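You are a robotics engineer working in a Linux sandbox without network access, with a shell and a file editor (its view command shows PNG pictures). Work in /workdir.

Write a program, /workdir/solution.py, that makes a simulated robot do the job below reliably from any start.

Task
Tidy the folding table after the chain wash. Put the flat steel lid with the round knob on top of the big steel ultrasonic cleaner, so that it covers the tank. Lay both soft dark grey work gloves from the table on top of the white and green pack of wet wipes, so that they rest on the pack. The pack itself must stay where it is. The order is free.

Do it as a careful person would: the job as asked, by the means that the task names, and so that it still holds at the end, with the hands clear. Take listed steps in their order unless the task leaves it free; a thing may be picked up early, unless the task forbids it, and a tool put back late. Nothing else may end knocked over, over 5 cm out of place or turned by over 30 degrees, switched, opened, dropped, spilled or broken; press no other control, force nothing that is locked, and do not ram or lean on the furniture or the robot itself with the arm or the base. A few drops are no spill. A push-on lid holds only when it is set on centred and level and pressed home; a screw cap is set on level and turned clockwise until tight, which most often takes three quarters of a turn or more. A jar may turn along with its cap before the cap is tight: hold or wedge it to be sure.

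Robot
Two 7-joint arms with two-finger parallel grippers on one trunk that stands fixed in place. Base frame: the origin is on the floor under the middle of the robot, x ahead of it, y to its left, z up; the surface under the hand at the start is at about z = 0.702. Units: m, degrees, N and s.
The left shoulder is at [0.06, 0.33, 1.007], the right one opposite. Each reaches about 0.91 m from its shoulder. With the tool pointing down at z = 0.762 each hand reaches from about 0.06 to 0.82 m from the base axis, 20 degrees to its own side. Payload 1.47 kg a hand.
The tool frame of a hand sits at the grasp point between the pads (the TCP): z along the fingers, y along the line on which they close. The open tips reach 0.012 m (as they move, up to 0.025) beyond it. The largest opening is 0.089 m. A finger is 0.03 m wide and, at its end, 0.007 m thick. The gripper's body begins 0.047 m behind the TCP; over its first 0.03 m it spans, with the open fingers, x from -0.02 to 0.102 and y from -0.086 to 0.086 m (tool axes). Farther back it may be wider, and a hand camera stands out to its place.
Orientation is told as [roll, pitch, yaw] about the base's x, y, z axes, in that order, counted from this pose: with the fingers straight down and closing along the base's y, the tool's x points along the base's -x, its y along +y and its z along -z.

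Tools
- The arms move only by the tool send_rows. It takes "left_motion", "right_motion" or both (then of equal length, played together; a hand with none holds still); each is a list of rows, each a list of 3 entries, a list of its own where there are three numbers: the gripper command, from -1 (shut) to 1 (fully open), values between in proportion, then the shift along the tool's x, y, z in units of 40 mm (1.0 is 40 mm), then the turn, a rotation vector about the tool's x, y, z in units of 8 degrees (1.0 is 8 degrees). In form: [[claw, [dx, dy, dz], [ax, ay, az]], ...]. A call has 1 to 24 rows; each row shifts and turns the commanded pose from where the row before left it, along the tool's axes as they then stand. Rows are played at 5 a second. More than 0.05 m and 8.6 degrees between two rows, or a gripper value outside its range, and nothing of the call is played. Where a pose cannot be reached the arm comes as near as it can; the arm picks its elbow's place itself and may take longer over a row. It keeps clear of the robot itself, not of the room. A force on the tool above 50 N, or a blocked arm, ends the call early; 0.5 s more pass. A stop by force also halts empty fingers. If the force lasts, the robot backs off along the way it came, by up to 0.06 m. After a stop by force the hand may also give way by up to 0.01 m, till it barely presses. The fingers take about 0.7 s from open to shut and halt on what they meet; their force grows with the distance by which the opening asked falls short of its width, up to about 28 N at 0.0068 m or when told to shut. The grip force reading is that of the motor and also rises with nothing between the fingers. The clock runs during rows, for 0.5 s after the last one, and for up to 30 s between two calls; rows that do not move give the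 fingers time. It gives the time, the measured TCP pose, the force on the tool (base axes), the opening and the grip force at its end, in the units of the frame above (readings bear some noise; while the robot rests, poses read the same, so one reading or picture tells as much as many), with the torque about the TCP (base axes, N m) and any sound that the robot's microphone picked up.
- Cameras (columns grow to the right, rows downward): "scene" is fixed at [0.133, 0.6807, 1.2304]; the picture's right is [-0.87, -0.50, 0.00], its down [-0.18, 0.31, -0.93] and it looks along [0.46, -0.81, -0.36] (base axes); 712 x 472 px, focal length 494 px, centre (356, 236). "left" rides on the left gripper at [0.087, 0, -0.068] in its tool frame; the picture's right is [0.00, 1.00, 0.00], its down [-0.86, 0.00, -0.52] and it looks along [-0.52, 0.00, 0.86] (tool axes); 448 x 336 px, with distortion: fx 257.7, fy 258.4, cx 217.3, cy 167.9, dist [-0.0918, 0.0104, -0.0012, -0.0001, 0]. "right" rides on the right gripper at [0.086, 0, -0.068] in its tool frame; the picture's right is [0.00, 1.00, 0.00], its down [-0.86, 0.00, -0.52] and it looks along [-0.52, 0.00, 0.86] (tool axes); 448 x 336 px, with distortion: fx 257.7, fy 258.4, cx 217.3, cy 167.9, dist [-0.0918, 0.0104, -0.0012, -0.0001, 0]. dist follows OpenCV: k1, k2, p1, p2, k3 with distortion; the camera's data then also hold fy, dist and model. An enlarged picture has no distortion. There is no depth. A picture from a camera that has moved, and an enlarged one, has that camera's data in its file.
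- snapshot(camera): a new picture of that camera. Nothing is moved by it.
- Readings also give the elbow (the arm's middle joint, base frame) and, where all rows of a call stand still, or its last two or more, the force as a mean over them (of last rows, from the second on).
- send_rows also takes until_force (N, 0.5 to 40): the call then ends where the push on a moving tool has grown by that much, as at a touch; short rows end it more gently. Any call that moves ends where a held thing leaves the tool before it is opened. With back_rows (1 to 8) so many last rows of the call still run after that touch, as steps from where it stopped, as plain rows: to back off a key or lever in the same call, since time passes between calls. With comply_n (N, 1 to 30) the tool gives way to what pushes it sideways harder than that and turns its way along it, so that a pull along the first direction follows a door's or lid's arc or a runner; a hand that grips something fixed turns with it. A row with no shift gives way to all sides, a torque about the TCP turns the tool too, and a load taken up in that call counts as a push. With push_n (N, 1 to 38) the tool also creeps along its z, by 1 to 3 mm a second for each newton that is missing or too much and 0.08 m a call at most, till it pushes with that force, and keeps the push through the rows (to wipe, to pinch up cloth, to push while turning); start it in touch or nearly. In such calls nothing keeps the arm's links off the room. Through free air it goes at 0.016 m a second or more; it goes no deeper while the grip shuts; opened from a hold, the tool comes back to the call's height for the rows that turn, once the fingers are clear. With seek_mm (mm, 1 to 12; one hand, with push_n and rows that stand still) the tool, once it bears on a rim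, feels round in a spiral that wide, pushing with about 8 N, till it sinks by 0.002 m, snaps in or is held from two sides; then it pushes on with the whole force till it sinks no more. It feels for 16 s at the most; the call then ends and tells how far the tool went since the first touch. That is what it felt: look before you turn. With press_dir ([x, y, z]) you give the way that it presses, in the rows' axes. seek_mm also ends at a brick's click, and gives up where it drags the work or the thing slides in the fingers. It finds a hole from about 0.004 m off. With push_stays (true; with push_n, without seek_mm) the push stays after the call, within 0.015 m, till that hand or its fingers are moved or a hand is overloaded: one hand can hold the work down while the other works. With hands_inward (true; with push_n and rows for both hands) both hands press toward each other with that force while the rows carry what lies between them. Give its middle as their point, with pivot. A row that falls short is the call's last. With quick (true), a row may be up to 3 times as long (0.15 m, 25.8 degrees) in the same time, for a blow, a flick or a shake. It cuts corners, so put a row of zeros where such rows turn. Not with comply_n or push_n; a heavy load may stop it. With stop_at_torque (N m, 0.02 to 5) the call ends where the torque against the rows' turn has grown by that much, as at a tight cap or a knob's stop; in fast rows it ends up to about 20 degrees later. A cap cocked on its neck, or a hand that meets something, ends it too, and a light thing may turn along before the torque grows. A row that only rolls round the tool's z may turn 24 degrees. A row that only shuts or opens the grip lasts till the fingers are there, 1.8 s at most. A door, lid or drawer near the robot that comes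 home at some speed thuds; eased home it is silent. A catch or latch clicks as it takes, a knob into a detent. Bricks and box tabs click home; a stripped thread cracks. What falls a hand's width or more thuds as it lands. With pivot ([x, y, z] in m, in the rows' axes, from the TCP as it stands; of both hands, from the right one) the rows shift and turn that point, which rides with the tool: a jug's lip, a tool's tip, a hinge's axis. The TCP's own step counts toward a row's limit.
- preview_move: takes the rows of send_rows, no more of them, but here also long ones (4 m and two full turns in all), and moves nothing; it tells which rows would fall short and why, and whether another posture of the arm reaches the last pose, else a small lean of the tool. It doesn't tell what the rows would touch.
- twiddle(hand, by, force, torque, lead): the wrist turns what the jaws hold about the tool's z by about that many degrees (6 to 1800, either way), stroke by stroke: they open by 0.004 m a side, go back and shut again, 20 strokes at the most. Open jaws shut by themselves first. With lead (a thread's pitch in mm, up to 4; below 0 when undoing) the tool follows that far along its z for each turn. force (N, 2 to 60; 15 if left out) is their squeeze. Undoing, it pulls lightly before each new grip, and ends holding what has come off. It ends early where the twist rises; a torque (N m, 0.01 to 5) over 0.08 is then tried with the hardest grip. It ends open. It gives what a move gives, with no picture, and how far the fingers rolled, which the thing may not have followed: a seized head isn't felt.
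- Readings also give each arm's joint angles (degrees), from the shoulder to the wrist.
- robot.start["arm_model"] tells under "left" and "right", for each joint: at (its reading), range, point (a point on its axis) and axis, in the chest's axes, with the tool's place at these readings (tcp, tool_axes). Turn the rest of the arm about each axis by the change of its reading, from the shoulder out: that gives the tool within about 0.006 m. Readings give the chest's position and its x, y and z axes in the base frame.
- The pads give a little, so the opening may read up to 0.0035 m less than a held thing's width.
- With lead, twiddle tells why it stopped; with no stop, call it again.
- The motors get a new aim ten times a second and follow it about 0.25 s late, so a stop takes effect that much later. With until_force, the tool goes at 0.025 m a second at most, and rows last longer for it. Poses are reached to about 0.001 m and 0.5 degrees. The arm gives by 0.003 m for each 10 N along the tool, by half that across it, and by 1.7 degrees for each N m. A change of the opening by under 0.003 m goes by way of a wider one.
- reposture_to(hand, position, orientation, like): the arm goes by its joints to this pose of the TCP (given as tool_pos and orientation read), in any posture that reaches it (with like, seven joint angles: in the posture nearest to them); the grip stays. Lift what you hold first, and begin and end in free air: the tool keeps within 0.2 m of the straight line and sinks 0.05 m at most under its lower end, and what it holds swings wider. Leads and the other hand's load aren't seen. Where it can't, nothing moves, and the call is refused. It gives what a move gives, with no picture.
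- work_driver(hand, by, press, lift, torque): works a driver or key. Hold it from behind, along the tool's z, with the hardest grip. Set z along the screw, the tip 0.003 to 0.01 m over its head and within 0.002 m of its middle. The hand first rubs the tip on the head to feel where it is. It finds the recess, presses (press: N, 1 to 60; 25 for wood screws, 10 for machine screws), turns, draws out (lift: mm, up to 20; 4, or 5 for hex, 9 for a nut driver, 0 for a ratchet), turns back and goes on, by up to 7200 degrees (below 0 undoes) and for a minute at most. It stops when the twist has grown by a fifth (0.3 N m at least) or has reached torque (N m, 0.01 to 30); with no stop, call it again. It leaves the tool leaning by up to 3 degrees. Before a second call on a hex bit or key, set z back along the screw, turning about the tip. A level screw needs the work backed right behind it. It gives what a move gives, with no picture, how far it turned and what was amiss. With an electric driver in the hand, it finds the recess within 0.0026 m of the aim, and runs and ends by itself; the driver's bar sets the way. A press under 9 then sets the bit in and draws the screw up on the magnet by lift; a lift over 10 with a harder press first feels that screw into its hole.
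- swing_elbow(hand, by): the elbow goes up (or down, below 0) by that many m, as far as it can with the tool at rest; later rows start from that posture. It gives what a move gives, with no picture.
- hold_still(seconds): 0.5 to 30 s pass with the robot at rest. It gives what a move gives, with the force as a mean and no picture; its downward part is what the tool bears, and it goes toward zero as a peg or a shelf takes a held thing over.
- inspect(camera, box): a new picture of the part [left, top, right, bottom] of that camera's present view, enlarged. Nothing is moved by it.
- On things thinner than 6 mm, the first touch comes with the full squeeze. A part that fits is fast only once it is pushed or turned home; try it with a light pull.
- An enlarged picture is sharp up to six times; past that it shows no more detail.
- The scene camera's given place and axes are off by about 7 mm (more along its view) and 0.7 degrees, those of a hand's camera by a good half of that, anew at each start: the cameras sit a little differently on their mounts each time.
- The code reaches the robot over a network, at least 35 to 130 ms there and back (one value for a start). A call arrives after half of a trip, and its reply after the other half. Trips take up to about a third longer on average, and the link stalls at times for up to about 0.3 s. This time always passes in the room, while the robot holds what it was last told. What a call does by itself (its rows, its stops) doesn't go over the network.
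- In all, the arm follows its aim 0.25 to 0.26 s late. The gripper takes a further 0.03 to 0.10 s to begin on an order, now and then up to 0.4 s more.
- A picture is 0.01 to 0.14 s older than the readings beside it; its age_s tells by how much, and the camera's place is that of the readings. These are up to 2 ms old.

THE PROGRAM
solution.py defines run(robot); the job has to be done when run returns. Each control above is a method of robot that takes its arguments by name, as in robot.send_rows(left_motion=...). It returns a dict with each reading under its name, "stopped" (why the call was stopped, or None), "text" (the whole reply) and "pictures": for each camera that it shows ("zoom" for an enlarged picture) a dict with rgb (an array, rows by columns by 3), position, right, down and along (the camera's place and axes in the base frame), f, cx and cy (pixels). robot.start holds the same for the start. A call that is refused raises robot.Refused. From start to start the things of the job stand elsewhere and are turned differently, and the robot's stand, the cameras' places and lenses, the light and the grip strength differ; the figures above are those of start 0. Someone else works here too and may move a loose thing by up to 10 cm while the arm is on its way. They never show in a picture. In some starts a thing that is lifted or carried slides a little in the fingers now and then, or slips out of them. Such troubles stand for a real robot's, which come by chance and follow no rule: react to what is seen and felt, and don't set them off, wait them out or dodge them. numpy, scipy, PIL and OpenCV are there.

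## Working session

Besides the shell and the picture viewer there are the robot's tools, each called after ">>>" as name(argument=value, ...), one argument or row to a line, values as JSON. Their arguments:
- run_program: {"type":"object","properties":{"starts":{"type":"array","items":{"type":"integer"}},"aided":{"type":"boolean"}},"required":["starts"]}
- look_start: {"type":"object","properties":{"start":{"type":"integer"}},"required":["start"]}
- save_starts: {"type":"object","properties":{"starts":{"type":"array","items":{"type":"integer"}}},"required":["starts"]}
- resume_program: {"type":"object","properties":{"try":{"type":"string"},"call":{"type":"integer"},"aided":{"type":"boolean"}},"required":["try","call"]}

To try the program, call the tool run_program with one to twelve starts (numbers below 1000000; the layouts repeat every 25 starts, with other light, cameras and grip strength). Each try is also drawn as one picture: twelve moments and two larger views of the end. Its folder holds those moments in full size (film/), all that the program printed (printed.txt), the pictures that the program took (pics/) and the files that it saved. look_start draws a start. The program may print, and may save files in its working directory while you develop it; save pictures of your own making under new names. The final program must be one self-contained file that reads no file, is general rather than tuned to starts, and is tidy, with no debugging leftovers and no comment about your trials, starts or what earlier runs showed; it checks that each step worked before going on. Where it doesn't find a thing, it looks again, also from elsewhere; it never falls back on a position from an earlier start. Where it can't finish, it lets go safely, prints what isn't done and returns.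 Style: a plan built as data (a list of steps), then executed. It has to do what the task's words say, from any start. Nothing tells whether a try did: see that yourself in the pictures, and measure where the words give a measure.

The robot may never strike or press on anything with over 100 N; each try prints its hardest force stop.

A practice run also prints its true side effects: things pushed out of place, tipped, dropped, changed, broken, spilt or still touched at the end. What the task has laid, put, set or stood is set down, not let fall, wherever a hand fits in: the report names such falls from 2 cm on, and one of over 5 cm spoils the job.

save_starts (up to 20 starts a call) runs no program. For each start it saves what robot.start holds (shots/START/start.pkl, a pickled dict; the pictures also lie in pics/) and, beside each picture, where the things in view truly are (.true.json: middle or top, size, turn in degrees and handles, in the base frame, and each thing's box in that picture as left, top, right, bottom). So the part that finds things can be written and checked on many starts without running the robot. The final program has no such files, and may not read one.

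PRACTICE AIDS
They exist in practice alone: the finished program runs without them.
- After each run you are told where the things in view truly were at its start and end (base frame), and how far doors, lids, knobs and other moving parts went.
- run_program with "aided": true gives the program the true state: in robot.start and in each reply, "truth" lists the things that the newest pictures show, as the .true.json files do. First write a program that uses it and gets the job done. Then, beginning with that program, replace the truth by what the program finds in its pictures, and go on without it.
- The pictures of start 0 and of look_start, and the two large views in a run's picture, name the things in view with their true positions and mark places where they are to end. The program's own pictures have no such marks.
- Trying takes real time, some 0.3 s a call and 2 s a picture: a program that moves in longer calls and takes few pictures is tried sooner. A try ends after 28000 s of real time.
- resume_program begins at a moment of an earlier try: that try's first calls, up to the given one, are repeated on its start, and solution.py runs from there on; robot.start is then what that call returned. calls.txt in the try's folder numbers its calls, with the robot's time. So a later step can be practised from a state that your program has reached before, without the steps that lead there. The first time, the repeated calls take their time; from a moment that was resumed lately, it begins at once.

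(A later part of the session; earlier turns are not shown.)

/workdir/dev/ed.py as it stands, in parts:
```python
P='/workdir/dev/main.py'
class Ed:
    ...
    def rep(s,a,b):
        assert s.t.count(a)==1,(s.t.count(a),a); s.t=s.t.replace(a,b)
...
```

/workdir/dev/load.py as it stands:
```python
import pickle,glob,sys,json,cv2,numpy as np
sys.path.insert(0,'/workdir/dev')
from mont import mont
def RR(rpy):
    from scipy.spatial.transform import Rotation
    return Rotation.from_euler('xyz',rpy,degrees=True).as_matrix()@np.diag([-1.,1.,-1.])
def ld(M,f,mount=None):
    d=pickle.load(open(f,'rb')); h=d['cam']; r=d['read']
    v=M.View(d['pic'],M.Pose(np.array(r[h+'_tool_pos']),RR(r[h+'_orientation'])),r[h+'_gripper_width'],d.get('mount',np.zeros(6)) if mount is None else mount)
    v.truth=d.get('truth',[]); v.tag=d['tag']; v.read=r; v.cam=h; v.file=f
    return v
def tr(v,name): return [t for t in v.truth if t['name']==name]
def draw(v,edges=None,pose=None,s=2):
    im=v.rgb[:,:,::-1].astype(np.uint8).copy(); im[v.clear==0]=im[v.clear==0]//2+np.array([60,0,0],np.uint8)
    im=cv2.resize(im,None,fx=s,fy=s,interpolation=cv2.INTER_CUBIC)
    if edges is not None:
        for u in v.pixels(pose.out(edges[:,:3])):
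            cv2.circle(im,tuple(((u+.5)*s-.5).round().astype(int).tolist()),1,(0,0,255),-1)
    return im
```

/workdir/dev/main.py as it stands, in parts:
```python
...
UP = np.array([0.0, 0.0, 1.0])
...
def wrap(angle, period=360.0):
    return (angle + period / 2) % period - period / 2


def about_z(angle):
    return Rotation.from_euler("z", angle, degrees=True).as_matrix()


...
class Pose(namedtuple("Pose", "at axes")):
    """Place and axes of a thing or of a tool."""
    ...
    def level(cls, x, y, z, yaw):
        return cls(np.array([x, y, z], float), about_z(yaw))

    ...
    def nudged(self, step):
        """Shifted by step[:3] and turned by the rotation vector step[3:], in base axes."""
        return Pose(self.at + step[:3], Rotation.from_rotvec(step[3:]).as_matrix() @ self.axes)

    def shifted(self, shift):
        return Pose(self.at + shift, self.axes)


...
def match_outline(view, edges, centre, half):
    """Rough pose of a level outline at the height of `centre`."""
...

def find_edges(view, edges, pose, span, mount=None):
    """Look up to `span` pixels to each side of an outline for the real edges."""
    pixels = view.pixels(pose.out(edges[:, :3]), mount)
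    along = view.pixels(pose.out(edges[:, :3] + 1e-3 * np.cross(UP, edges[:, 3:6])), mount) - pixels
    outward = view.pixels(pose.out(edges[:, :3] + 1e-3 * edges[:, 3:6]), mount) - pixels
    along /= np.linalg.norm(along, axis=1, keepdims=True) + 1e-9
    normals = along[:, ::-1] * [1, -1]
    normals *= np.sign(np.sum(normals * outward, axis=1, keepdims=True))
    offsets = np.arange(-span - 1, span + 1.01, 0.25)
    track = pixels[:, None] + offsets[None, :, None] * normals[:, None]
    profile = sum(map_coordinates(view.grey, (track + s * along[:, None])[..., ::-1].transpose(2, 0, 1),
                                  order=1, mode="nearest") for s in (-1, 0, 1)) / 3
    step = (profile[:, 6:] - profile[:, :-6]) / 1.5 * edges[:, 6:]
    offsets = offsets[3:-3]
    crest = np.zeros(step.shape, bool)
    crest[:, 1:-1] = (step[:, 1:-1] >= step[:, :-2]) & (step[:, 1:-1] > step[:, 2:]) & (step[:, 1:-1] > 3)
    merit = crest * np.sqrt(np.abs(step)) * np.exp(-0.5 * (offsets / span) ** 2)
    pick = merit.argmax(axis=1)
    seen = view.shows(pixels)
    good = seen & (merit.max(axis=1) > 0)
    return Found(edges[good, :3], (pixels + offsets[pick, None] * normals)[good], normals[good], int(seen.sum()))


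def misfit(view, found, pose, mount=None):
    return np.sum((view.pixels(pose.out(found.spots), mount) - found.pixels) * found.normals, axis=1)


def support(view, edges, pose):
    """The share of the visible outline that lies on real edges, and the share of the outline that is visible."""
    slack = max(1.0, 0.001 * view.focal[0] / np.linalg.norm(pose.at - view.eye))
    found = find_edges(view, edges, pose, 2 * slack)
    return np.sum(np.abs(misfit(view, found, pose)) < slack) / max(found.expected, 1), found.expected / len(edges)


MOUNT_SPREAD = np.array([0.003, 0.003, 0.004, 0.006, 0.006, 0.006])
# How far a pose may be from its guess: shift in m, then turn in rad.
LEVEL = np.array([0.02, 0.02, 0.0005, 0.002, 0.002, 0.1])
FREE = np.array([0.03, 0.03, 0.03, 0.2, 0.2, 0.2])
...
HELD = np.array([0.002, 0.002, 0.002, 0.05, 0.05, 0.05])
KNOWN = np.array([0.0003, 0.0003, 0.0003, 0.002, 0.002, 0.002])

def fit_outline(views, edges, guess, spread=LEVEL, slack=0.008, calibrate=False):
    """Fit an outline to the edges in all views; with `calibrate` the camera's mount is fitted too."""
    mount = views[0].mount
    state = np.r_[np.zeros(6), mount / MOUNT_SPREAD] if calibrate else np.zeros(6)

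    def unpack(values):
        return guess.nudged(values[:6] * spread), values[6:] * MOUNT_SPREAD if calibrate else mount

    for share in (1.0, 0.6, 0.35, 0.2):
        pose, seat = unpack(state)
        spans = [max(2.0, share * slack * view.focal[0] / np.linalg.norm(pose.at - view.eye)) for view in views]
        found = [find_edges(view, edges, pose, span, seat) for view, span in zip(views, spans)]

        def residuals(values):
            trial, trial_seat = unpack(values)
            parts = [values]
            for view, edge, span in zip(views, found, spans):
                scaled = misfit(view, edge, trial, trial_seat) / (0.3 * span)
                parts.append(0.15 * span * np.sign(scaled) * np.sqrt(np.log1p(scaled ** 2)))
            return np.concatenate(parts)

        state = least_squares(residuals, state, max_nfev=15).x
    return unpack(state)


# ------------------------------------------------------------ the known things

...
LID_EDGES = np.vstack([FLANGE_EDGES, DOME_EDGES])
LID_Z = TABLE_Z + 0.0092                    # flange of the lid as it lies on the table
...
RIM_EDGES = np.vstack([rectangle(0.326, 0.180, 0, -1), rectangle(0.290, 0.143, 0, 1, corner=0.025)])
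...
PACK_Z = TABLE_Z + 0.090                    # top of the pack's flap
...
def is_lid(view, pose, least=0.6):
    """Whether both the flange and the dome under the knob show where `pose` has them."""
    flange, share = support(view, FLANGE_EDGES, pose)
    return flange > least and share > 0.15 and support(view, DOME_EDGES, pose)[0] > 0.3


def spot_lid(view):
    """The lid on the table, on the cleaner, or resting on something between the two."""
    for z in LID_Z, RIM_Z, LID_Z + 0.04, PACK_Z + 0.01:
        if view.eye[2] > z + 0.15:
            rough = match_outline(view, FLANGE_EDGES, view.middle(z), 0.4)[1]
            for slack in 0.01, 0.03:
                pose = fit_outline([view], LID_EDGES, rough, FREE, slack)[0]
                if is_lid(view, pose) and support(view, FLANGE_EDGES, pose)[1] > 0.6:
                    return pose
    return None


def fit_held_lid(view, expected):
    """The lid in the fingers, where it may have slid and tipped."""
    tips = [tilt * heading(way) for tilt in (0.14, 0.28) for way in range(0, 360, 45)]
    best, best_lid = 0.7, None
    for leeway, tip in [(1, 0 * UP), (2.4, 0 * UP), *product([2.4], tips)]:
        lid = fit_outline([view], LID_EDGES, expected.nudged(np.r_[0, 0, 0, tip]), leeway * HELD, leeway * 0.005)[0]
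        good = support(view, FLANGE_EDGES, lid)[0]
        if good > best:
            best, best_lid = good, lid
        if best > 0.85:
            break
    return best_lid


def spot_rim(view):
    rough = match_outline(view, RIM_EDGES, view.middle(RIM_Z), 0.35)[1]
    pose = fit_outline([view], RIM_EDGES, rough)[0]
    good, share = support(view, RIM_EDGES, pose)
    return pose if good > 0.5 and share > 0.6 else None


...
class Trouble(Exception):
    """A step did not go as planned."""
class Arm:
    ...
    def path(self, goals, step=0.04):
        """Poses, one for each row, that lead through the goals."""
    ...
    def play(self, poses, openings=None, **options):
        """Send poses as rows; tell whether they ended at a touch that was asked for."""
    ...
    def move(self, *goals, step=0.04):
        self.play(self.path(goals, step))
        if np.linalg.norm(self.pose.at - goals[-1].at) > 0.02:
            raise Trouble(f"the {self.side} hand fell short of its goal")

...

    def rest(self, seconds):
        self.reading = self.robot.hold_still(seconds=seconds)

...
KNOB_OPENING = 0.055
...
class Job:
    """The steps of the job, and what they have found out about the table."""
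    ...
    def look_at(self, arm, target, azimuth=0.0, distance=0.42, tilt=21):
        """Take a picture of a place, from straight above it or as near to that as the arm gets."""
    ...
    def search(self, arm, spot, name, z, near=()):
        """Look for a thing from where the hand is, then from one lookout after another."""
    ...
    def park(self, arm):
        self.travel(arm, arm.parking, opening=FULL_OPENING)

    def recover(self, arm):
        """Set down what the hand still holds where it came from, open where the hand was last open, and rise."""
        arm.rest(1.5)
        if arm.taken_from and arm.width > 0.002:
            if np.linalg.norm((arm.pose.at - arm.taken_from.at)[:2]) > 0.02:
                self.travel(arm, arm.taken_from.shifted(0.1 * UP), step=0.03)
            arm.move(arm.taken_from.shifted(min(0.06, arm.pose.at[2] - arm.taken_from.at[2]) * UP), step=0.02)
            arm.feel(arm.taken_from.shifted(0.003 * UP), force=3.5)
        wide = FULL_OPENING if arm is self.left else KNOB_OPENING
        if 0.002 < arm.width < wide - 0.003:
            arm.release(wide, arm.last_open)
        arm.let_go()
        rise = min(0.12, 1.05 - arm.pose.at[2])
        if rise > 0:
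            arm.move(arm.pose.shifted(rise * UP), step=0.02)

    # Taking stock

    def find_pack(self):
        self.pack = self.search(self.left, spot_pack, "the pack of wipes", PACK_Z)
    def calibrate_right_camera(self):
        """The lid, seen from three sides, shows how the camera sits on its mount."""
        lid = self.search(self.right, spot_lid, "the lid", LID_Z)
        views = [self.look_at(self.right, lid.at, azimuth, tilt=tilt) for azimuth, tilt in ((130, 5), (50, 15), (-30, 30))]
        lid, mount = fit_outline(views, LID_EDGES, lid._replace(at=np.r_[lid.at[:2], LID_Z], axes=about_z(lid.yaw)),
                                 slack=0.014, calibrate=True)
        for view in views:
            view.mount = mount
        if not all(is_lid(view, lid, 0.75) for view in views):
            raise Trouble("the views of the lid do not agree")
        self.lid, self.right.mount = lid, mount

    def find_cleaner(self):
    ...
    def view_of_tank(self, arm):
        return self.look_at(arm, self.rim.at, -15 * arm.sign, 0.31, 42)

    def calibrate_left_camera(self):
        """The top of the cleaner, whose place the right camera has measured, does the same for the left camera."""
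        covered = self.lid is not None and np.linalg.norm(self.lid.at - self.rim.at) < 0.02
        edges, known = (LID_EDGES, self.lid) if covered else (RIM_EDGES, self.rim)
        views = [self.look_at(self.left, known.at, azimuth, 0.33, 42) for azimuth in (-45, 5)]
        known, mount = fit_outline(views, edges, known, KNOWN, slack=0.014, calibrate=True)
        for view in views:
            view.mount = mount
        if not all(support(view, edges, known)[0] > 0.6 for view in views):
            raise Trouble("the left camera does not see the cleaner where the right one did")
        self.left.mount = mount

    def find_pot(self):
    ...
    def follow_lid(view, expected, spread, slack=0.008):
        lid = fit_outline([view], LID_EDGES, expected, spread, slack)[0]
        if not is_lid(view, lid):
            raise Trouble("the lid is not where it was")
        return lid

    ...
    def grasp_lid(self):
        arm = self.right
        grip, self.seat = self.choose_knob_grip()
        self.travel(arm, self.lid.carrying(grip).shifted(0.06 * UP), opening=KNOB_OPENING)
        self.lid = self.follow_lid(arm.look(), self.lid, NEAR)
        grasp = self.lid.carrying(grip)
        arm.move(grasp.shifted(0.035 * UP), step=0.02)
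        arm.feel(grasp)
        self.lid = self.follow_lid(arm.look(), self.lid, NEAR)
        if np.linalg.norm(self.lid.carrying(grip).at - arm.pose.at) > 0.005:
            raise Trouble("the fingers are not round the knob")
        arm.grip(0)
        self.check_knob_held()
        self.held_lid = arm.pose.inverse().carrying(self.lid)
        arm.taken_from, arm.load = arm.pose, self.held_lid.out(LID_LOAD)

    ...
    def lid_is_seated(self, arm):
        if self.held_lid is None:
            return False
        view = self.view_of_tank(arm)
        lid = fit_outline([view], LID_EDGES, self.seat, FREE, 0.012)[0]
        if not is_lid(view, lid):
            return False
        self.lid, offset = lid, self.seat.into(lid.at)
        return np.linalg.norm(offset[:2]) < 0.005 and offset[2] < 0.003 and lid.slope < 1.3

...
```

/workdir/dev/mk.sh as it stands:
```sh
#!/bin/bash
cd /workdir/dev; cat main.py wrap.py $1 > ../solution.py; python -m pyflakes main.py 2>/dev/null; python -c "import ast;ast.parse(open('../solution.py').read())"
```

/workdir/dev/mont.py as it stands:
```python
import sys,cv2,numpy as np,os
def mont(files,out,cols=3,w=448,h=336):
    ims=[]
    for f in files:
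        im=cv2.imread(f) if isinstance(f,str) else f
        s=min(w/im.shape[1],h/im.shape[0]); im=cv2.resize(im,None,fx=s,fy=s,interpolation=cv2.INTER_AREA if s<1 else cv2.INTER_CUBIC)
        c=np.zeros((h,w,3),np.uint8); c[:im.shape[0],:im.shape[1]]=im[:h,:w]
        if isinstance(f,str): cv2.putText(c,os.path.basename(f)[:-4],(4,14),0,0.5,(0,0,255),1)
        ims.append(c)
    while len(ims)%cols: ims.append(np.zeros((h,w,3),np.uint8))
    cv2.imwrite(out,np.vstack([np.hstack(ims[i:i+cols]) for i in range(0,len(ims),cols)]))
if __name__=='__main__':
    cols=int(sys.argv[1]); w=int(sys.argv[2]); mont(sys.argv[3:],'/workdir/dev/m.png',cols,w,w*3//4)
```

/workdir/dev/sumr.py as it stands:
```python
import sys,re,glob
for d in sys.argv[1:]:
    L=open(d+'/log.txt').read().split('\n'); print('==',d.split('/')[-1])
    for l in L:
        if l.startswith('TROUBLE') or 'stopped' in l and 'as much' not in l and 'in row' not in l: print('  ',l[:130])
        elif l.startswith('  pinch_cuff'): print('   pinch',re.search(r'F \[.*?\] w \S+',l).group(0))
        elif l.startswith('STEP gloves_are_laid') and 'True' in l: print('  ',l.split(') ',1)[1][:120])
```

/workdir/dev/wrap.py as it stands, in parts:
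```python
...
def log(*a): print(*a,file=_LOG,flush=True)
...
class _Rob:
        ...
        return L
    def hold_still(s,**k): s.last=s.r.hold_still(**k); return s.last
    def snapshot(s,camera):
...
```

```bash
cd /workdir/dev; cp main.py main_v6.py; cat ed.py; cat > /tmp/e.py <<'E'
import sys; sys.path.insert(0,'/workdir/dev')
from ed import Ed
with Ed() as e:
    e.rep('''def find_edges(view, edges, pose, span, mount=None):
    """Look up to `span` pixels to each side of an outline for the real edges."""
    pixels = view.pixels(pose.out(edges[:, :3]), mount)
    along = view.pixels(pose.out(edges[:, :3] + 1e-3 * np.cross(UP, edges[:, 3:6])), mount) - pixels
    outward = view.pixels(pose.out(edges[:, :3] + 1e-3 * edges[:, 3:6]), mount) - pixels
''','''def find_edges(view, edges, pose, span):
    """Look up to `span` pixels to each side of an outline for the real edges."""
    pixels = view.pixels(pose.out(edges[:, :3]))
    along = view.pixels(pose.out(edges[:, :3] + 1e-3 * np.cross(UP, edges[:, 3:6]))) - pixels
    outward = view.pixels(pose.out(edges[:, :3] + 1e-3 * edges[:, 3:6])) - pixels
''')
    e.rep("MOUNT_SPREAD = np.array([0.003, 0.003, 0.004, 0.006, 0.006, 0.006])","MOUNT_SPREAD = np.array([0.004, 0.004, 0.008, 0.006, 0.006, 0.006])")
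    s=e.s
    a=s.index('def fit_outline(views'); b=s.index('# ------------------------------------------------------------ the known things')
    e.s=s[:a]+'''def softened(errors, span):
    """Residuals for a least-squares fit, in which edges that are far off count for little."""
    return 0.15 * span * np.sign(errors) * np.sqrt(np.log1p((errors / (0.3 * span)) ** 2))


def fit_outline(view, edges, guess, spread=LEVEL, slack=0.008):
    """Fit an outline to the edges in a view, looking for them first within `slack` and then more narrowly."""
    def residuals(values, found, span):
        return np.r_[values, softened(misfit(view, found, guess.nudged(values * spread)), span)]

    state, pose = np.zeros(6), guess
    for share in 1.0, 0.6, 0.35, 0.2:
        span = max(2.0, share * slack * view.focal[0] / np.linalg.norm(pose.at - view.eye))
        state = least_squares(residuals, state, max_nfev=15, args=(find_edges(view, edges, pose, span), span)).x
        pose = guess.nudged(state * spread)
    return pose


def trace_outline(view, edges, guess):
    """The edges of an outline that may show some centimetres away from `guess`."""
    rough = match_outline(view, edges, guess.at, 0.25)[1]
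    rough = Pose.level(*rough.at, guess.yaw + wrap(rough.yaw - guess.yaw, 180))
    fits = [fit_outline(view, edges, start, FREE, slack) for start in (rough, guess) for slack in (0.01, 0.03)]
    return find_edges(view, edges, max(fits, key=lambda pose: support(view, edges, pose)[0]), 2.0)


def fit_mount(views, edges, guess, spread):
    """Give the views the mount with which they all show an outline at one pose, and return that pose."""
    traces = [trace_outline(view, edges, guess) for view in views]

    def residuals(values, span):
        pose, mount = guess.nudged(values[:6] * spread), values[6:] * MOUNT_SPREAD
        errors = np.concatenate([misfit(view, found, pose, mount) for view, found in zip(views, traces)])
        return np.r_[values, softened(errors, span)]

    state = np.zeros(12)
    for span in 100.0, 8.0, 2.0:
        state = least_squares(residuals, state, max_nfev=25, args=(span,)).x
    for view in views:
        view.mount = state[6:] * MOUNT_SPREAD
    return guess.nudged(state[:6] * spread)


'''+s[b:]
    e.rep("pose = fit_outline([view], LID_EDGES, rough, FREE, slack)[0]","pose = fit_outline(view, LID_EDGES, rough, FREE, slack)")
    e.rep("lid = fit_outline([view], LID_EDGES, expected.nudged(np.r_[0, 0, 0, tip]), leeway * HELD, leeway * 0.005)[0]","lid = fit_outline(view, LID_EDGES, expected.nudged(np.r_[0, 0, 0, tip]), leeway * HELD, leeway * 0.005)")
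    e.rep("pose = fit_outline([view], RIM_EDGES, rough)[0]","pose = fit_outline(view, RIM_EDGES, rough)")
    e.rep("lid = fit_outline([view], LID_EDGES, expected, spread, slack)[0]","lid = fit_outline(view, LID_EDGES, expected, spread, slack)")
    e.rep("lid = fit_outline([view], LID_EDGES, self.seat, FREE, 0.012)[0]","lid = fit_outline(view, LID_EDGES, self.seat, FREE, 0.012)")
    e.rep('''        lid = self.search(self.right, spot_lid, "the lid", LID_Z)
        views = [self.look_at(self.right, lid.at, azimuth, tilt=tilt) for azimuth, tilt in ((130, 5), (50, 15), (-30, 30))]
        lid, mount = fit_outline(views, LID_EDGES, lid._replace(at=np.r_[lid.at[:2], LID_Z], axes=about_z(lid.yaw)),
                                 slack=0.014, calibrate=True)
        for view in views:
            view.mount = mount
        if not all(is_lid(view, lid, 0.75) for view in views):
            raise Trouble("the views of the lid do not agree")
        self.lid, self.right.mount = lid, mount
''','''        arm = self.right
        rough = self.search(arm, spot_lid, "the lid", LID_Z)
        views = [self.look_at(arm, rough.at, azimuth, tilt=tilt) for azimuth, tilt in ((130, 5), (50, 15), (-30, 30))]
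        lid = fit_mount(views, LID_EDGES, Pose.level(*rough.at[:2], LID_Z, rough.yaw), LEVEL)
        if not all(is_lid(view, lid, 0.75) for view in views):
            raise Trouble("the views of the lid do not agree")
        self.lid, arm.mount = lid, views[0].mount
''')
    e.rep('''        known, mount = fit_outline(views, edges, known, KNOWN, slack=0.014, calibrate=True)
        for view in views:
            view.mount = mount
''','''        known = fit_mount(views, edges, known, KNOWN)
''')
    e.rep("        self.left.mount = mount\n","        self.left.mount = views[0].mount\n")
    e.rep('''    def rest(self, seconds):
''','''    def is_flipped(self):
        """Whether the wrist has swung through its straight position; it reaches less far that way."""
        return self.reading[self.side + "_joint angles"][5] < -25

    def unflip(self):
        try:
            self.reading = self.robot.reposture_to(hand=self.side, position=self.reading[self.side + "_tool_pos"],
                                                   orientation=self.reading[self.side + "_orientation"],
                                                   like=[0, -45, 0, 130, 0, 85, 0])
        except self.robot.Refused as refusal:
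            raise Trouble(f"a change of posture was refused: {refusal}") from refusal

    def rest(self, seconds):
''')
    e.rep('''        rise = min(0.12, 1.05 - arm.pose.at[2])
        if rise > 0:
            arm.move(arm.pose.shifted(rise * UP), step=0.02)
''','''        rise = min(0.12, 1.05 - arm.pose.at[2])
        if rise > 0:
            arm.play(arm.path([arm.pose.shifted(rise * UP)], 0.02))
        if arm.is_flipped():
            self.park(arm)
            arm.unflip()
''')
E
python /tmp/e.py; grep -n "fit_outline" main.py
sed -i 's/    def hold_still(s,\*\*k)/    def reposture_to(s,**k): s.last=s.r.reposture_to(**k); log("REPOSTURE",s.last["text"][:80].replace(chr(10)," "),s.last[k["hand"]+"_joint angles"]); return s.last\n    def hold_still(s,**k)/' wrap.py
cat > t33.py <<'E'
from load import *
import main as M, re, time
from multiprocessing import Pool
def one(d):
    rng=np.random.default_rng(abs(hash(d))%1000)
    L=open(d+'/log.txt').read()
    out=[d.split('/')[-1]]
    fs=sorted(glob.glob(d+'/v*calibrate_right*'))[:4]
    if len(fs)<4: return out
    old=re.search(r'STEP calibrate_right_camera (\[.*?\]) (\[.*?\])',L)
    old=np.array(eval(old.group(2)))/1000 if old else np.zeros(6)
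    for big in (0,1,1):
        vs=[ld(M,f,np.zeros(6)) for f in fs[-4:]]
        ex=np.zeros(3)
        if big:
            want=np.array([rng.choice([-1,1])*.009,rng.choice([-1,1])*.009,rng.choice([-1,1])*.025]); ex=want-base[:3]
            for v in vs: v.camera=M.Pose(v.camera.out(-ex),v.camera.axes)
        rough=M.spot_lid(vs[0]) or M.spot_lid(vs[1])
        if rough is None: out.append('NOSPOT'); continue
        t=time.time(); lid=M.fit_mount(vs[1:],M.LID_EDGES,M.Pose.level(*rough.at[:2],M.LID_Z,rough.yaw),M.LEVEL)
        ok=all(M.is_lid(v,lid,.75) for v in vs[1:]); m=vs[1].mount
        if not big: base=m; out+=[ok,np.round((m-old)*1000,1).tolist(),round(time.time()-t,1)]
        else: out+=[ok,np.round((m[:3]-base[:3]-ex)*1000,1).tolist()]
    return out
if __name__=='__main__':
    with Pool(4) as p:
        for o in p.imap(one,sys.argv[1:]): print(*o)
E
nproc; OMP_NUM_THREADS=1 python t33.py ../runs/036_* ../runs/033_*
```

```text
P='/workdir/dev/main.py'
class Ed:
    def __init__(s): s.t=open(P).read()
    def rep(s,a,b):
        assert s.t.count(a)==1,(s.t.count(a),a); s.t=s.t.replace(a,b)
    def between(s,a,b,new):
        assert s.t.count(a)==1,(s.t.count(a),a); i=s.t.index(a); j=s.t.index(b,i+1); s.t=s.t[:i]+new+s.t[j:]
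    def __enter__(s): return s
    def __exit__(s,e,*a):
        if e is None: open(P,'w').write(s.t)
261:def fit_outline(views, edges, guess, spread=LEVEL, slack=0.008, calibrate=False):
468:                pose = fit_outline([view], LID_EDGES, rough, FREE, slack)[0]
479:        lid = fit_outline([view], LID_EDGES, expected.nudged(np.r_[0, 0, 0, tip]), leeway * HELD, leeway * 0.005)[0]
490:    pose = fit_outline([view], RIM_EDGES, rough)[0]
756:        lid, mount = fit_outline(views, LID_EDGES, lid._replace(at=np.r_[lid.at[:2], LID_Z], axes=about_z(lid.yaw)),
781:        known, mount = fit_outline(views, edges, known, KNOWN, slack=0.014, calibrate=True)
806:        lid = fit_outline([view], LID_EDGES, expected, spread, slack)[0]
890:        lid = fit_outline([view], LID_EDGES, self.seat, FREE, 0.012)[0]
2Traceback (most recent call last):
  File "/tmp/e.py", line 16, in <module>
    s=e.s
      ^^^
AttributeError: 'Ed' object has no attribute 's'
multiprocessing.pool.RemoteTraceback: 
"""
Traceback (most recent call last):
  File "/workdir/dev/t33.py", line 20, in one
    t=time.time(); lid=M.fit_mount(vs[1:],M.LID_EDGES,M.Pose.level(*rough.at[:2],M.LID_Z,rough.yaw),M.LEVEL)
                       ^^^^^^^^^^^
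AttributeError: module 'main' has no attribute 'fit_mount'. Did you mean: 'fit_print'?
"""

The above exception was the direct cause of the following exception:

Traceback (most recent call last):
  File "/workdir/dev/t33.py", line 27, in <module>
    for o in p.imap(one,sys.argv[1:]): print(*o)
             ~~~~~~^^^^^^^^^^^^^^^^^^
AttributeError: module 'main' has no attribute 'fit_mount'
```

```bash
cd /workdir/dev; sed -i 's/e\.s\b/e.t/g' /tmp/e.py; python /tmp/e.py; grep -c "fit_outline(\[" main.py; sed -i 's/Pool(4)/Pool(2)/' t33.py; OMP_NUM_THREADS=1 python t33.py ../runs/036_* ../runs/033_*
```

```text
0
036_start202 True [-0.6, 0.3, 0.2, 0.8, 1.3, 0.2] 3.4 True [-2.3, -1.9, -0.3] True [-2.3, -1.9, -0.3]
036_start211 True [0.2, 0.2, -0.2, 0.3, -0.4, -0.1] 3.4 True [2.4, 2.4, 0.1] True [2.4, -1.6, 0.0]
036_start212 True [0.0, 0.1, 0.3, 0.4, -0.2, 0.1] 3.1 True [-1.9, 1.7, 0.2] True [1.8, -2.1, -0.5]
036_start213 True [0.7, -0.5, -0.3, -1.1, -1.4, -0.1] 3.6 True [2.6, -2.6, -0.6] True [-1.0, 1.6, 0.4]
036_start215 True [-0.5, -0.4, 0.1, -0.8, 1.1, 0.0] 3.5 True [-2.8, -3.1, -0.5] True [-3.0, 1.5, -0.0]
036_start216 True [0.0, 0.0, 0.1, 0.1, 0.1, -0.0] 3.8 True [-2.1, 1.9, 0.1] True [-2.1, -1.8, 0.1]
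036_start217 True [0.4, 0.7, 0.1, 1.7, -0.7, -0.0] 2.9 True [-1.5, 3.5, 0.9] True [2.8, -0.9, 0.3]
036_start218 True [5.7, -6.7, -16.3, 6.7, 4.2, 0.1] 2.5 True [2.5, -3.6, -0.6] True [2.5, -3.6, -0.6]
036_start219 True [-0.1, -0.3, 0.3, -0.6, 0.4, 0.1] 3.6 True [2.4, -3.0, 0.2] True [-2.6, 1.6, -0.1]
036_start220 True [0.0, 0.2, 0.1, 0.4, -0.1, 0.0] 3.7 True [-2.0, 1.8, 0.0] True [-2.2, -2.4, -0.6]
036_start221 True [-0.3, 0.0, 0.1, 0.2, 0.7, 0.0] 3.2 True [-2.3, 1.6, 0.1] True [1.2, -2.1, -0.4]
036_start222 True [-0.1, 0.4, 0.2, 1.0, 0.3, -0.0] 3.5 True [-2.1, -1.0, 0.1] True [-2.0, 2.2, 0.3]
033_start100 True [-0.5, 0.1, 0.1, 0.4, 1.2, 0.1] 3.3 True [1.3, 1.8, 0.1] True [1.3, 1.8, 0.1]
033_start101 True [0.2, -0.2, 0.1, -0.6, -0.5, -0.1] 3.6 True [2.3, -2.5, -0.1] True [2.3, -3.0, -0.6]
033_start103 True [-0.2, -0.2, 0.1, -0.5, 0.3, 0.1] 3.4 True [-2.1, -2.3, -0.0] True [-2.1, -2.7, -0.6]
033_start104 True [0.4, -0.4, -0.1, -0.8, -1.1, -0.2] 3.8 True [-1.1, -2.5, -0.2] True [-1.1, -2.5, -0.2]
033_start105 True [0.0, -0.2, -0.1, -0.6, 0.1, 0.0] 3.4 True [-1.7, 1.9, 0.5] True [2.1, 1.5, -0.0]
033_start106 True [0.2, -0.1, 0.0, -0.2, -0.5, -0.2] 3.5 True [-1.5, 1.9, 0.6] True [2.2, 2.0, 0.6]
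033_start107 True [-0.4, -0.3, -0.2, -0.7, 0.9, 0.1] 3.9 True [1.2, -2.4, -0.5] True [1.2, -2.4, -0.5]multiprocessing.pool.RemoteTraceback: 
"""
Traceback (most recent call last):
  File "/workdir/dev/t33.py", line 16, in one
    want=np.array([rng.choice([-1,1])*.009,rng.choice([-1,1])*.009,rng.choice([-1,1])*.025]); ex=want-base[:3]
                                                                                                      ^^^^
UnboundLocalError: cannot access local variable 'base' where it is not associated with a value
"""

The above exception was the direct cause of the following exception:

Traceback (most recent call last):
  File "/workdir/dev/t33.py", line 27, in <module>
    for o in p.imap(one,sys.argv[1:]): print(*o)
             ~~~~~~^^^^^^^^^^^^^^^^^^
UnboundLocalError: cannot access local variable 'base' where it is not associated with a value
```

```bash
cd /workdir/dev; cat > t34.py <<'E'
from load import *
import main as M, re, time
from multiprocessing import Pool
def one(d):
    rng=np.random.default_rng(abs(hash(d))%1000)
    L=open(d+'/log.txt').read()
    out=[d.split('/')[-1]]
    fs=sorted(glob.glob(d+'/v*calibrate_left*'))[:2]
    old=re.search(r'STEP calibrate_left_camera (\[.*?\]) (\[.*?\])',L)
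    k=re.search(r'STEP lid_is_seated lid=(\(.*?\)) True',L)
    if not old: edges,known,old=M.RIM_EDGES,M.Pose.level(.718,-.061,.964,92),np.zeros(6)
    else:
        old=np.array(eval(old.group(1)))/1000; k=eval(k.group(1)); edges,known=M.LID_EDGES,M.Pose.level(*np.array(k[0])/1000,k[1])
    for big in (0,1,1):
        vs=[ld(M,f,np.zeros(6)) for f in fs]
        ex=np.zeros(3)
        if big:
            want=np.array([rng.choice([-1,1])*.009,rng.choice([-1,1])*.009,rng.choice([-1,1])*.025]); ex=want-base[:3]
            for v in vs: v.camera=M.Pose(v.camera.out(-ex),v.camera.axes)
        lid=M.fit_mount(vs,edges,known,M.KNOWN)
        ok=round(float(min(M.support(v,edges,lid)[0] for v in vs)),2); m=vs[1].mount
        if not big: base=m; out+=[ok,np.round((m-old)*1000,1).tolist()]
        else: out+=[ok,np.round((m[:3]-base[:3]-ex)*1000,1).tolist()]
    return out
if __name__=='__main__':
    with Pool(2) as p:
        for o in p.imap(one,sys.argv[1:]): print(*o)
E
OMP_NUM_THREADS=1 python t34.py ../runs/036_* ../runs/033_*
cat > x1.py <<'E'

def run(robot):
    job=Job(_Rob(robot)); arm=job.right
    job.rim=Pose.level(.718,-.061,.964,92); job.pack=Pose.level(.355,-.091,PACK_Z,6)
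    arm.opening=KNOB_OPENING
    job.recover(arm)
    print(arm.reading['right_joint angles'],arm.reading['right_tool_pos'],arm.reading['right_orientation'],arm.reading['stopped'],arm.width)
    job.view_of_tank(arm)
    print(arm.reading['right_joint angles'])
E
./mk.sh x1.py 2>/dev/null
```

```text
036_start202 0.9 [-0.2, 0.1, -0.0, 0.4, 1.0, -0.6] 0.89 [-1.3, 1.1, 0.6] 0.89 [-1.4, -1.8, -0.2]
036_start211 0.96 [-0.0, -0.4, 0.4, -1.1, 0.2, 0.2] 0.94 [-1.7, -2.3, -0.9] 0.95 [-1.5, 0.5, -0.1]
036_start212 0.89 [-0.4, -0.2, 0.0, -0.4, 1.8, -1.0] 0.89 [1.4, -1.8, -0.5] 0.89 [1.4, -1.8, -0.5]
036_start213 0.82 [-0.4, -0.1, 0.4, -0.1, 1.7, -0.8] 0.82 [-1.2, 1.2, 0.2] 0.84 [-1.5, -0.8, 0.0]
036_start215 0.9 [-0.2, 0.1, -0.0, 0.4, 1.4, -1.6] 0.89 [1.6, -1.7, -0.7] 0.9 [-1.3, -1.7, -0.6]
036_start216 0.96 [-0.4, -0.1, 0.4, -0.3, 1.9, -0.5] 0.97 [1.2, 1.3, 0.8] 0.96 [1.0, -1.5, -0.5]
036_start217 0.92 [0.7, -0.4, 0.4, -1.0, -2.0, 1.3] 0.83 [2.0, 1.3, 0.4] 0.83 [-0.7, 1.8, 0.9]
036_start218 0.77 [-0.3, 2.1, 3.9, -3.2, -0.5, -1.6] 0.75 [-1.9, -1.6, -0.5] 0.75 [-1.9, -1.6, -0.5]
036_start219 0.95 [0.4, -0.2, 0.2, -0.6, -1.7, 0.9] 0.95 [1.4, -1.4, -0.5] 0.96 [-0.9, 1.2, 0.5]
036_start220 0.96 [0.2, -0.0, 0.2, -0.0, -1.1, 1.4] 0.96 [1.2, 0.9, 0.2] 0.97 [-1.2, -1.5, -0.5]
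036_start221 0.93 [-0.1, 0.0, 0.1, 0.1, 0.8, -0.5] 0.92 [-1.4, -1.5, -0.6] 0.93 [-1.3, -1.1, -0.2]
036_start222 0.93 [-0.2, 0.2, 0.1, 0.8, 0.5, -0.3] 0.93 [1.0, -1.1, -0.1] 0.93 [1.0, -1.1, -0.1]
033_start100 0.93 [-0.4, -0.8, -0.0, -2.1, 1.3, -0.2] 0.95 [1.0, -1.9, -0.3] 0.93 [-1.7, 0.7, 0.3]
033_start101 0.95 [0.0, 0.3, 0.2, 0.9, 0.1, -0.4] 0.94 [1.3, 1.9, 0.7] 0.94 [1.4, 1.4, 0.3]
033_start103 0.96 [-0.3, -0.5, -0.0, -1.8, 0.9, 0.1] 0.96 [-1.6, 0.6, 0.1] 0.96 [1.0, 1.2, 0.4]
033_start104 0.91 [0.2, -0.4, 0.1, -1.0, -0.5, -0.4] 0.92 [-1.2, -2.0, -0.5] 0.92 [1.6, 0.5, 0.0]
033_start105 0.92 [-0.4, 0.1, 0.1, 0.4, 1.8, -0.4] 0.92 [-1.2, -1.6, -0.5] 0.91 [-1.1, 0.9, 0.1]
033_start106 0.88 [-0.3, 0.2, 0.2, 0.7, 1.2, -0.6] 0.87 [-1.5, -0.8, 0.0] 0.85 [-1.4, 1.4, 0.3]
033_start107 0.94 [0.2, 0.0, 0.2, 0.1, -0.4, -0.6] 0.91 [1.5, 1.4, 0.2] 0.95 [1.4, -0.6, 0.0]
033_start108 0.94 [-0.3, -0.4, 0.0, -1.2, 1.1, 0.1] 0.93 [-1.3, 1.3, 0.6] 0.92 [-1.2, 0.8, 0.1]
033_start109 0.88 [-0.4, -0.3, -0.1, -0.9, 1.5, -0.3] 0.89 [-1.9, -1.5, -0.4] 0.87 [1.0, 1.7, 0.6]
033_start110 0.91 [0.3, -1.0, 0.3, -3.2, -0.9, 0.7] 0.91 [-1.8, -1.3, -0.0] 0.93 [-1.5, 1.2, 0.6]
033_start114 0.92 [0.2, -0.9, 0.1, -2.9, -0.9, 0.5] 0.92 [-1.6, -1.3, -0.1] 0.91 [1.0, -1.1, -0.1]
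```

>>> resume_program(
  try="036_start218",
  call=129,
)

```text
start 218: the program ran to its end; ended at 246 s after 6 calls; force stops 0; side effects: none; picture: runs/038_start218/film.png
truly, at the start (base frame, m): steel lid middle [0.608, -0.35, 0.716], turned -90.0 degrees; cleaner rim top [0.718, -0.061, 0.964], turned -88.0 degrees; work glove middle [0.506, 0.204, 0.726]; wet wipes pack middle [0.355, -0.091, 0.744], turned 6.0 degrees; work glove middle [0.501, 0.212, 0.71]; wipes flap middle [0.362, -0.079, 0.791], turned to -0.0 degrees (shut 0.0, open 150.0); wire dipping basket middle [0.655, 0.209, 0.97], turned -90.0 degrees; length of bicycle chain middle [0.456, -0.2, 0.705], turned 0.0 degrees; time button middle [0.635, -0.125, 0.802], slid to -0.0 (shut 0.0, open 0.002); three chain link middle [0.482, -0.2, 0.705], turned to -0.0 degrees (shut 0.0, open 80.0); twenty-four chain link middle [0.469, -0.247, 0.705], turned to -0.0 degrees (shut 0.0, open 80.0); run button middle [0.634, -0.088, 0.802], slid to -0.0 (shut 0.0, open 0.002); twenty-three chain link middle [0.482, -0.247, 0.705], turned to 0.0 degrees (shut 0.0, open 80.0); dome lid middle [0.655, 0.209, 0.833], turned -90.0 degrees; five chain link middle [0.507, -0.2, 0.705], turned to -0.0 degrees (shut 0.0, open 80.0); twenty-one chain link middle [0.507, -0.248, 0.705], turned to 0.0 degrees (shut 0.0, open 80.0)
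truly, at the end (base frame, m): steel lid middle [0.628, -0.326, 0.716], turned -90.0 degrees; cleaner rim top [0.718, -0.061, 0.964], turned -88.0 degrees; work glove middle [0.506, 0.204, 0.726]; wet wipes pack middle [0.355, -0.091, 0.744], turned 6.0 degrees; work glove middle [0.501, 0.212, 0.71]; ultrasonic cleaner middle [0.719, -0.079, 0.833], turned -88.0 degrees; wire dipping basket middle [0.655, 0.209, 0.97], turned -90.0 degrees; wipes flap middle [0.362, -0.079, 0.791], turned to -0.0 degrees (shut 0.0, open 150.0); dome lid middle [0.655, 0.209, 0.833], turned -90.0 degrees
truly, parts that move: wipes flap turns from 0 (shut) to 150 (open) degrees: -0 at the start, -0 to -0 on the way, -0 at the end; time button slides from 0 (shut) to 2 (open) mm: -0 at the start, -0 to -0 on the way, -0 at the end; three chain link turns from 0 (shut) to 80 (open) degrees: -0 at the start, -0 to -0 on the way, -0 at the end; twenty-four chain link turns from 0 (shut) to 80 (open) degrees: -0 at the start, -0 to -0 on the way, -0 at the end; run button slides from 0 (shut) to 2 (open) mm: -0 at the start, -0 to -0 on the way, -0 at the end; twenty-three chain link turns from 0 (shut) to 80 (open) degrees: 0 at the start, 0 to 0 on the way, 0 at the end; five chain link turns from 0 (shut) to 80 (open) degrees: -0 at the start, -0 to -0 on the way, -0 at the end; twenty-one chain link turns from 0 (shut) to 80 (open) degrees: 0 at the start, 0 to 0 on the way, 0 at the end
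[-3.4, -50.8, -8.1, 134.2, -4.0, 81.1, -9.1] [0.3299, -0.4004, 1.1287] [0.2, 15.4, 179.8] None 0.0887
[3.3, -8.3, 20.8, 114.7, -6.9, 32.2, 14.4]
```

```bash
cd /workdir/dev; python sumr.py ../runs/036_* | cut -c1-150; for s in 215 222; do echo == $s; grep -E "STEP (find_glove|choose_cuff_grip|choose_sweep|choose_drag)|pinch_cuff|  straddle_cuff " ../runs/036_start$s/log.txt | uniq | cut -c1-150; done
```

```text
== 036_start202
   pinch F [0.1, -0.8, -0.6] w 0.0126
   pinch F [-0.5, 0.7, 3.2] w 0.0131
   True [([14.4, -36.5, 14.1], 173)]
== 036_start211
   pinch F [-0.4, 0.0, -0.5] w 0.0126
   pinch F [-0.9, 0.5, 5.6] w 0.0128
   True [([7.9, -35.7, 16.2], 171)]
== 036_start212
   pinch F [-0.5, 0.3, -0.3] w 0.0133
   pinch F [0.4, -1.3, 0.1] w 0.0124
   True [([9.8, -34.7, 13.8], 172)]
== 036_start213
   pinch F [0.0, 0.1, 0.1] w 0.0127
   pinch F [-0.4, 0.0, 2.6] w 0.013
   True [([0.1, 42.8, 19.7], -179), ([11.8, -31.7, 15.9], 173)]
== 036_start215
   pinch F [0.4, 0.4, 0.5] w 0.0133
   pinch F [1.4, -0.5, 0.4] w 0.019
   TROUBLE pinch_cuff the cuff has not arched up between the fingers
   pinch F [0.2, -0.3, 1.8] w 0.0181
   TROUBLE pinch_cuff the cuff has not arched up between the fingers
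   pinch F [-0.3, -0.8, 0.0] w 0.0129
   True [([12.1, -35.3, 14.1], 173)]
== 036_start216
   pinch F [0.7, -0.6, -0.7] w 0.0135
   pinch F [0.2, -0.7, 1.0] w 0.014
   True [([-10.9, 30.1, 20.2], -9)]
== 036_start217
   TROUBLE grasp_lid the lid is not where it was
   pinch F [-0.1, -0.9, -0.5] w 0.0127
   pinch F [-0.8, -0.5, 2.6] w 0.0123
   True [([14.2, -37.5, 13.7], 173)]
== 036_start218
   TROUBLE calibrate_right_camera the views of the lid do not agree
   TROUBLE calibrate_right_camera the views of the lid do not agree
   TROUBLE calibrate_right_camera the views of the lid do not agree
   TROUBLE grasp_lid the fingers are not round the knob
   TROUBLE carry_lid the lid has shifted too far in the fingers
   TROUBLE carry_lid the lid has shifted too far in the fingers
   TROUBLE grasp_lid the fingers are not round the knob
   TROUBLE carry_lid the lid has shifted too far in the fingers
   TROUBLE grasp_lid the right hand fell short of its goal
   TROUBLE recover the right hand fell short of its goal
   TROUBLE recover the right hand fell short of its goal
   TROUBLE lid_is_seated a move was refused: row 1 steps farther than a row can; nothing moved
   TROUBLE calibrate_left_camera the left camera does not see the cleaner where the right one did
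   TROUBLE calibrate_left_camera the left camera does not see the cleaner where the right one did
   pinch F [0.7, -0.9, -0.3] w 0.0132
   pinch F [0.2, 0.7, 3.7] w 0.0124
   True [([-10.3, 35.8, 19.9], -7)]
   TROUBLE grasp_lid the right hand fell short of its goal
   TROUBLE recover the right hand fell short of its goal
   TROUBLE recover the right hand fell short of its goal
   TROUBLE lid_is_seated a move was refused: row 1 steps farther than a row can; nothing moved
   TROUBLE grasp_lid the lid is not where it was
== 036_start219
   pinch F [-0.2, 0.7, -0.2] w 0.0132
   pinch F [-0.5, 0.1, -0.5] w 0.0127
   True [([9.3, -38.8, 15.9], 172)]
== 036_start220
   pinch F [0.4, 0.9, -0.6] w 0.0127
   pinch F [-0.6, 1.2, 2.9] w 0.013
   True [([-11.2, 32.0, 18.7], -8)]
== 036_start221
   pinch F [1.0, -0.2, -0.8] w 0.0126
   pinch F [-0.1, 1.0, 2.9] w 0.0126
   True [([11.9, -34.7, 15.0], 171)]
== 036_start222
   pinch F [0.2, 0.3, 12.0] w 0.0069
   TROUBLE pinch_cuff the cuff has not arched up between the fingers
   pinch F [0.1, 0.1, 0.1] w 0.0145
   pinch F [-0.7, -0.4, 1.3] w 0.0198
   TROUBLE pinch_cuff the cuff has not arched up between the fingers
   pinch F [-0.1, -0.4, 0.7] w 0.0203
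   TROUBLE pinch_cuff the cuff has not arched up between the fingers
   pinch F [0.3, -0.7, 2.9] w 0.0149
   True [([-10.1, 36.4, 17.1], -5)]
== 215
STEP find_glove cuff=([494.0, 99.6, 735.0], 82.2, 0.0)
STEP choose_cuff_grip [([498.1, 130.5, 732.5], 78.2, 9.0), 7.7]
  straddle_cuff 11 t 101.2 [498.9, 131.9, 742.6] [0.2, 8.9, -101.9] F [-0.3, -0.2, 0.1] w 0.0888  
  straddle_cuff 7 t 103.5 [496.2, 129.4, 731.7] [0.2, 8.9, -101.4] F [0.4, -0.3, 0.1] w 0.0888  
STEP choose_sweep [-1000.0]
  pinch_cuff 11 t 107.2 [459.3, 136.2, 743.3] [-0.2, 9.0, -101.6] F [0.4, 0.4, 0.5] w 0.0133  
STEP pinch_cuff cuff=([494.0, 99.6, 735.0], 82.2, 0.0)
STEP find_glove cuff=([434.0, 125.1, 717.3], 70.8, 0.0)
STEP choose_cuff_grip [([445.9, 159.1, 714.0], 70.8, 0.0), 14.5]
  straddle_cuff 11 t 143.3 [445.4, 156.0, 719.0] [0.5, -0.2, -109.0] F [-0.3, 0.8, -0.2] w 0.0889  
  straddle_cuff 7 t 145.3 [445.8, 158.8, 714.3] [-0.1, 0.2, -109.0] F [0.2, 1.3, 0.0] w 0.0889 stopped in row 6 (left hand): the force on the tool cha
STEP choose_sweep [-1000.0]
  pinch_cuff 11 t 148.7 [409.6, 172.2, 728.5] [0.0, -0.1, -109.4] F [1.4, -0.5, 0.4] w 0.019  
TROUBLE pinch_cuff the cuff has not arched up between the fingers
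STEP find_glove cuff=([431.7, 124.2, 717.6], 72.0, 0.0)
STEP choose_cuff_grip [([442.8, 158.5, 714.0], 72.0, 0.0), 14.2]
  straddle_cuff 12 t 173.3 [444.4, 157.5, 722.7] [0.0, -0.3, -107.7] F [0.3, 0.1, 0.0] w 0.0886  
  straddle_cuff 9 t 175.7 [444.6, 158.8, 714.4] [0.0, -0.2, -108.3] F [-0.2, -0.1, -0.1] w 0.0886 stopped in row 7 (left hand): the force on the tool 
STEP choose_sweep [-1000.0]
  pinch_cuff 11 t 178.9 [407.9, 171.0, 727.3] [0.1, 0.0, -108.3] F [0.2, -0.3, 1.8] w 0.0181  
TROUBLE pinch_cuff the cuff has not arched up between the fingers
STEP find_glove cuff=([432.3, 123.9, 717.7], 73.5, 0.0)
STEP choose_cuff_grip [([442.5, 158.4, 714.0], 73.5, 0.0), 14.2]
  straddle_cuff 12 t 205.7 [440.8, 160.0, 721.8] [-0.3, 0.0, -106.4] F [1.3, 0.9, -0.7] w 0.0884  
  straddle_cuff 9 t 208.0 [440.7, 157.9, 714.7] [-0.3, 0.0, -106.4] F [-0.1, -0.3, 0.7] w 0.0884 stopped in row 6 (left hand): the force on the tool c
STEP choose_sweep [-1000.0]
  pinch_cuff 11 t 211.2 [403.5, 169.1, 727.1] [0.1, 0.0, -106.7] F [-0.3, -0.8, 0.0] w 0.0129  
STEP pinch_cuff cuff=([432.3, 123.9, 717.7], 73.5, 0.0)
== 222
STEP find_glove cuff=([492.9, 201.3, 735.7], 81.7, 0.0)
STEP choose_cuff_grip [([497.4, 232.9, 732.3], 77.7, 5.0), 1.2]
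STEP choose_drag [([500.1, 250.8, 760.0], 81.7, 0.0), [14.0, -119.2, 0.0]]
STEP find_glove cuff=([515.1, 84.3, 735.6], 90.6, 0.0)
STEP choose_cuff_grip [([514.8, 115.5, 733.1], 90.6, 9.0), 21.8]
  straddle_cuff 11 t 134.4 [513.3, 115.8, 739.8] [0.1, 9.1, -89.6] F [-0.2, 0.0, -0.5] w 0.0888  
  straddle_cuff 5 t 136.3 [515.0, 116.6, 733.8] [0.1, 9.1, -89.6] F [0.3, 0.5, 0.3] w 0.0888  
STEP choose_sweep [-1000.0]
  pinch_cuff 11 t 139.9 [479.3, 111.7, 752.4] [0.6, 9.3, -89.4] F [0.2, 0.3, 12.0] w 0.0069  
TROUBLE pinch_cuff the cuff has not arched up between the fingers
STEP find_glove cuff=([516.3, 88.1, 736.4], 96.6, 0.0)
STEP choose_cuff_grip [([512.7, 119.1, 733.9], 96.6, 9.0), 18.7]
  straddle_cuff 11 t 169.2 [511.8, 120.5, 741.0] [0.0, 9.0, -83.4] F [-0.7, -0.5, 0.5] w 0.0889  
  straddle_cuff 6 t 171.3 [514.0, 118.3, 732.2] [0.0, 8.9, -83.5] F [0.0, 0.3, 0.1] w 0.0889  
STEP choose_sweep [1000.0]
  pinch_cuff 11 t 174.5 [550.8, 120.3, 744.2] [-0.2, 9.3, -83.8] F [0.1, 0.1, 0.1] w 0.0145  
STEP pinch_cuff cuff=([516.3, 88.1, 736.4], 96.6, 0.0)
STEP find_glove cuff=([489.6, 100.4, 718.6], 87.9, 0.0)
STEP choose_cuff_grip [([493.9, 136.2, 714.1], 87.9, 0.0), -6.4]
STEP choose_drag [([491.4, 150.3, 742.9], 87.9, 0.0), [25.4, -15.9, 0.0]]
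STEP find_glove cuff=([515.7, 86.0, 716.2], 89.8, 0.0)
STEP choose_cuff_grip [([515.8, 122.0, 714.0], 89.8, 0.0), 15.2]
  straddle_cuff 12 t 228.3 [515.9, 122.0, 720.0] [0.1, 0.3, -90.3] F [0.1, 0.1, 0.4] w 0.0887  
  straddle_cuff 7 t 230.3 [515.6, 121.6, 714.4] [0.1, 0.3, -90.3] F [-0.3, -0.4, 0.8] w 0.0887 stopped in row 6 (left hand): the force on the tool cha
STEP choose_sweep [1000.0]
  pinch_cuff 11 t 233.5 [554.3, 122.1, 727.3] [-0.2, -0.1, -90.0] F [-0.7, -0.4, 1.3] w 0.0198  
TROUBLE pinch_cuff the cuff has not arched up between the fingers
STEP find_glove cuff=([513.5, 87.2, 717.6], 88.9, 0.0)
STEP choose_cuff_grip [([514.2, 123.2, 714.0], 88.9, 0.0), 13.6]
  straddle_cuff 11 t 263.9 [515.1, 122.8, 722.7] [0.0, -0.1, -90.8] F [1.0, 0.0, -0.5] w 0.0887  
  straddle_cuff 9 t 266.4 [514.4, 123.2, 714.4] [0.0, 0.2, -91.2] F [0.3, -0.3, 0.3] w 0.0887 stopped in row 8 (left hand): the force on the tool chan
STEP choose_sweep [-1000.0]
  pinch_cuff 11 t 269.6 [476.5, 123.9, 727.3] [0.1, 0.0, -91.3] F [-0.1, -0.4, 0.7] w 0.0203  
TROUBLE pinch_cuff the cuff has not arched up between the fingers
STEP find_glove cuff=([511.2, 87.9, 718.1], 89.5, 0.0)
STEP choose_cuff_grip [([511.5, 123.9, 714.0], 89.5, 0.0), 10.8]
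  straddle_cuff 12 t 301.2 [511.3, 122.5, 720.2] [0.0, 0.0, -90.2] F [1.5, -0.4, -0.3] w 0.0888  
  straddle_cuff 7 t 303.3 [511.5, 123.4, 714.3] [0.0, 0.0, -90.7] F [0.6, 0.0, 0.7] w 0.0888 stopped in row 6 (left hand): the force on the tool chang
STEP choose_sweep [1000.0]
  pinch_cuff 11 t 307.0 [549.1, 123.1, 727.3] [0.0, 0.0, -90.6] F [0.3, -0.7, 2.9] w 0.0149  
STEP pinch_cuff cuff=([511.2, 87.9, 718.1], 89.5, 0.0)
```

```bash
cd /workdir/dev; ./mk.sh 2>/dev/null
```

```text
(no output)
```

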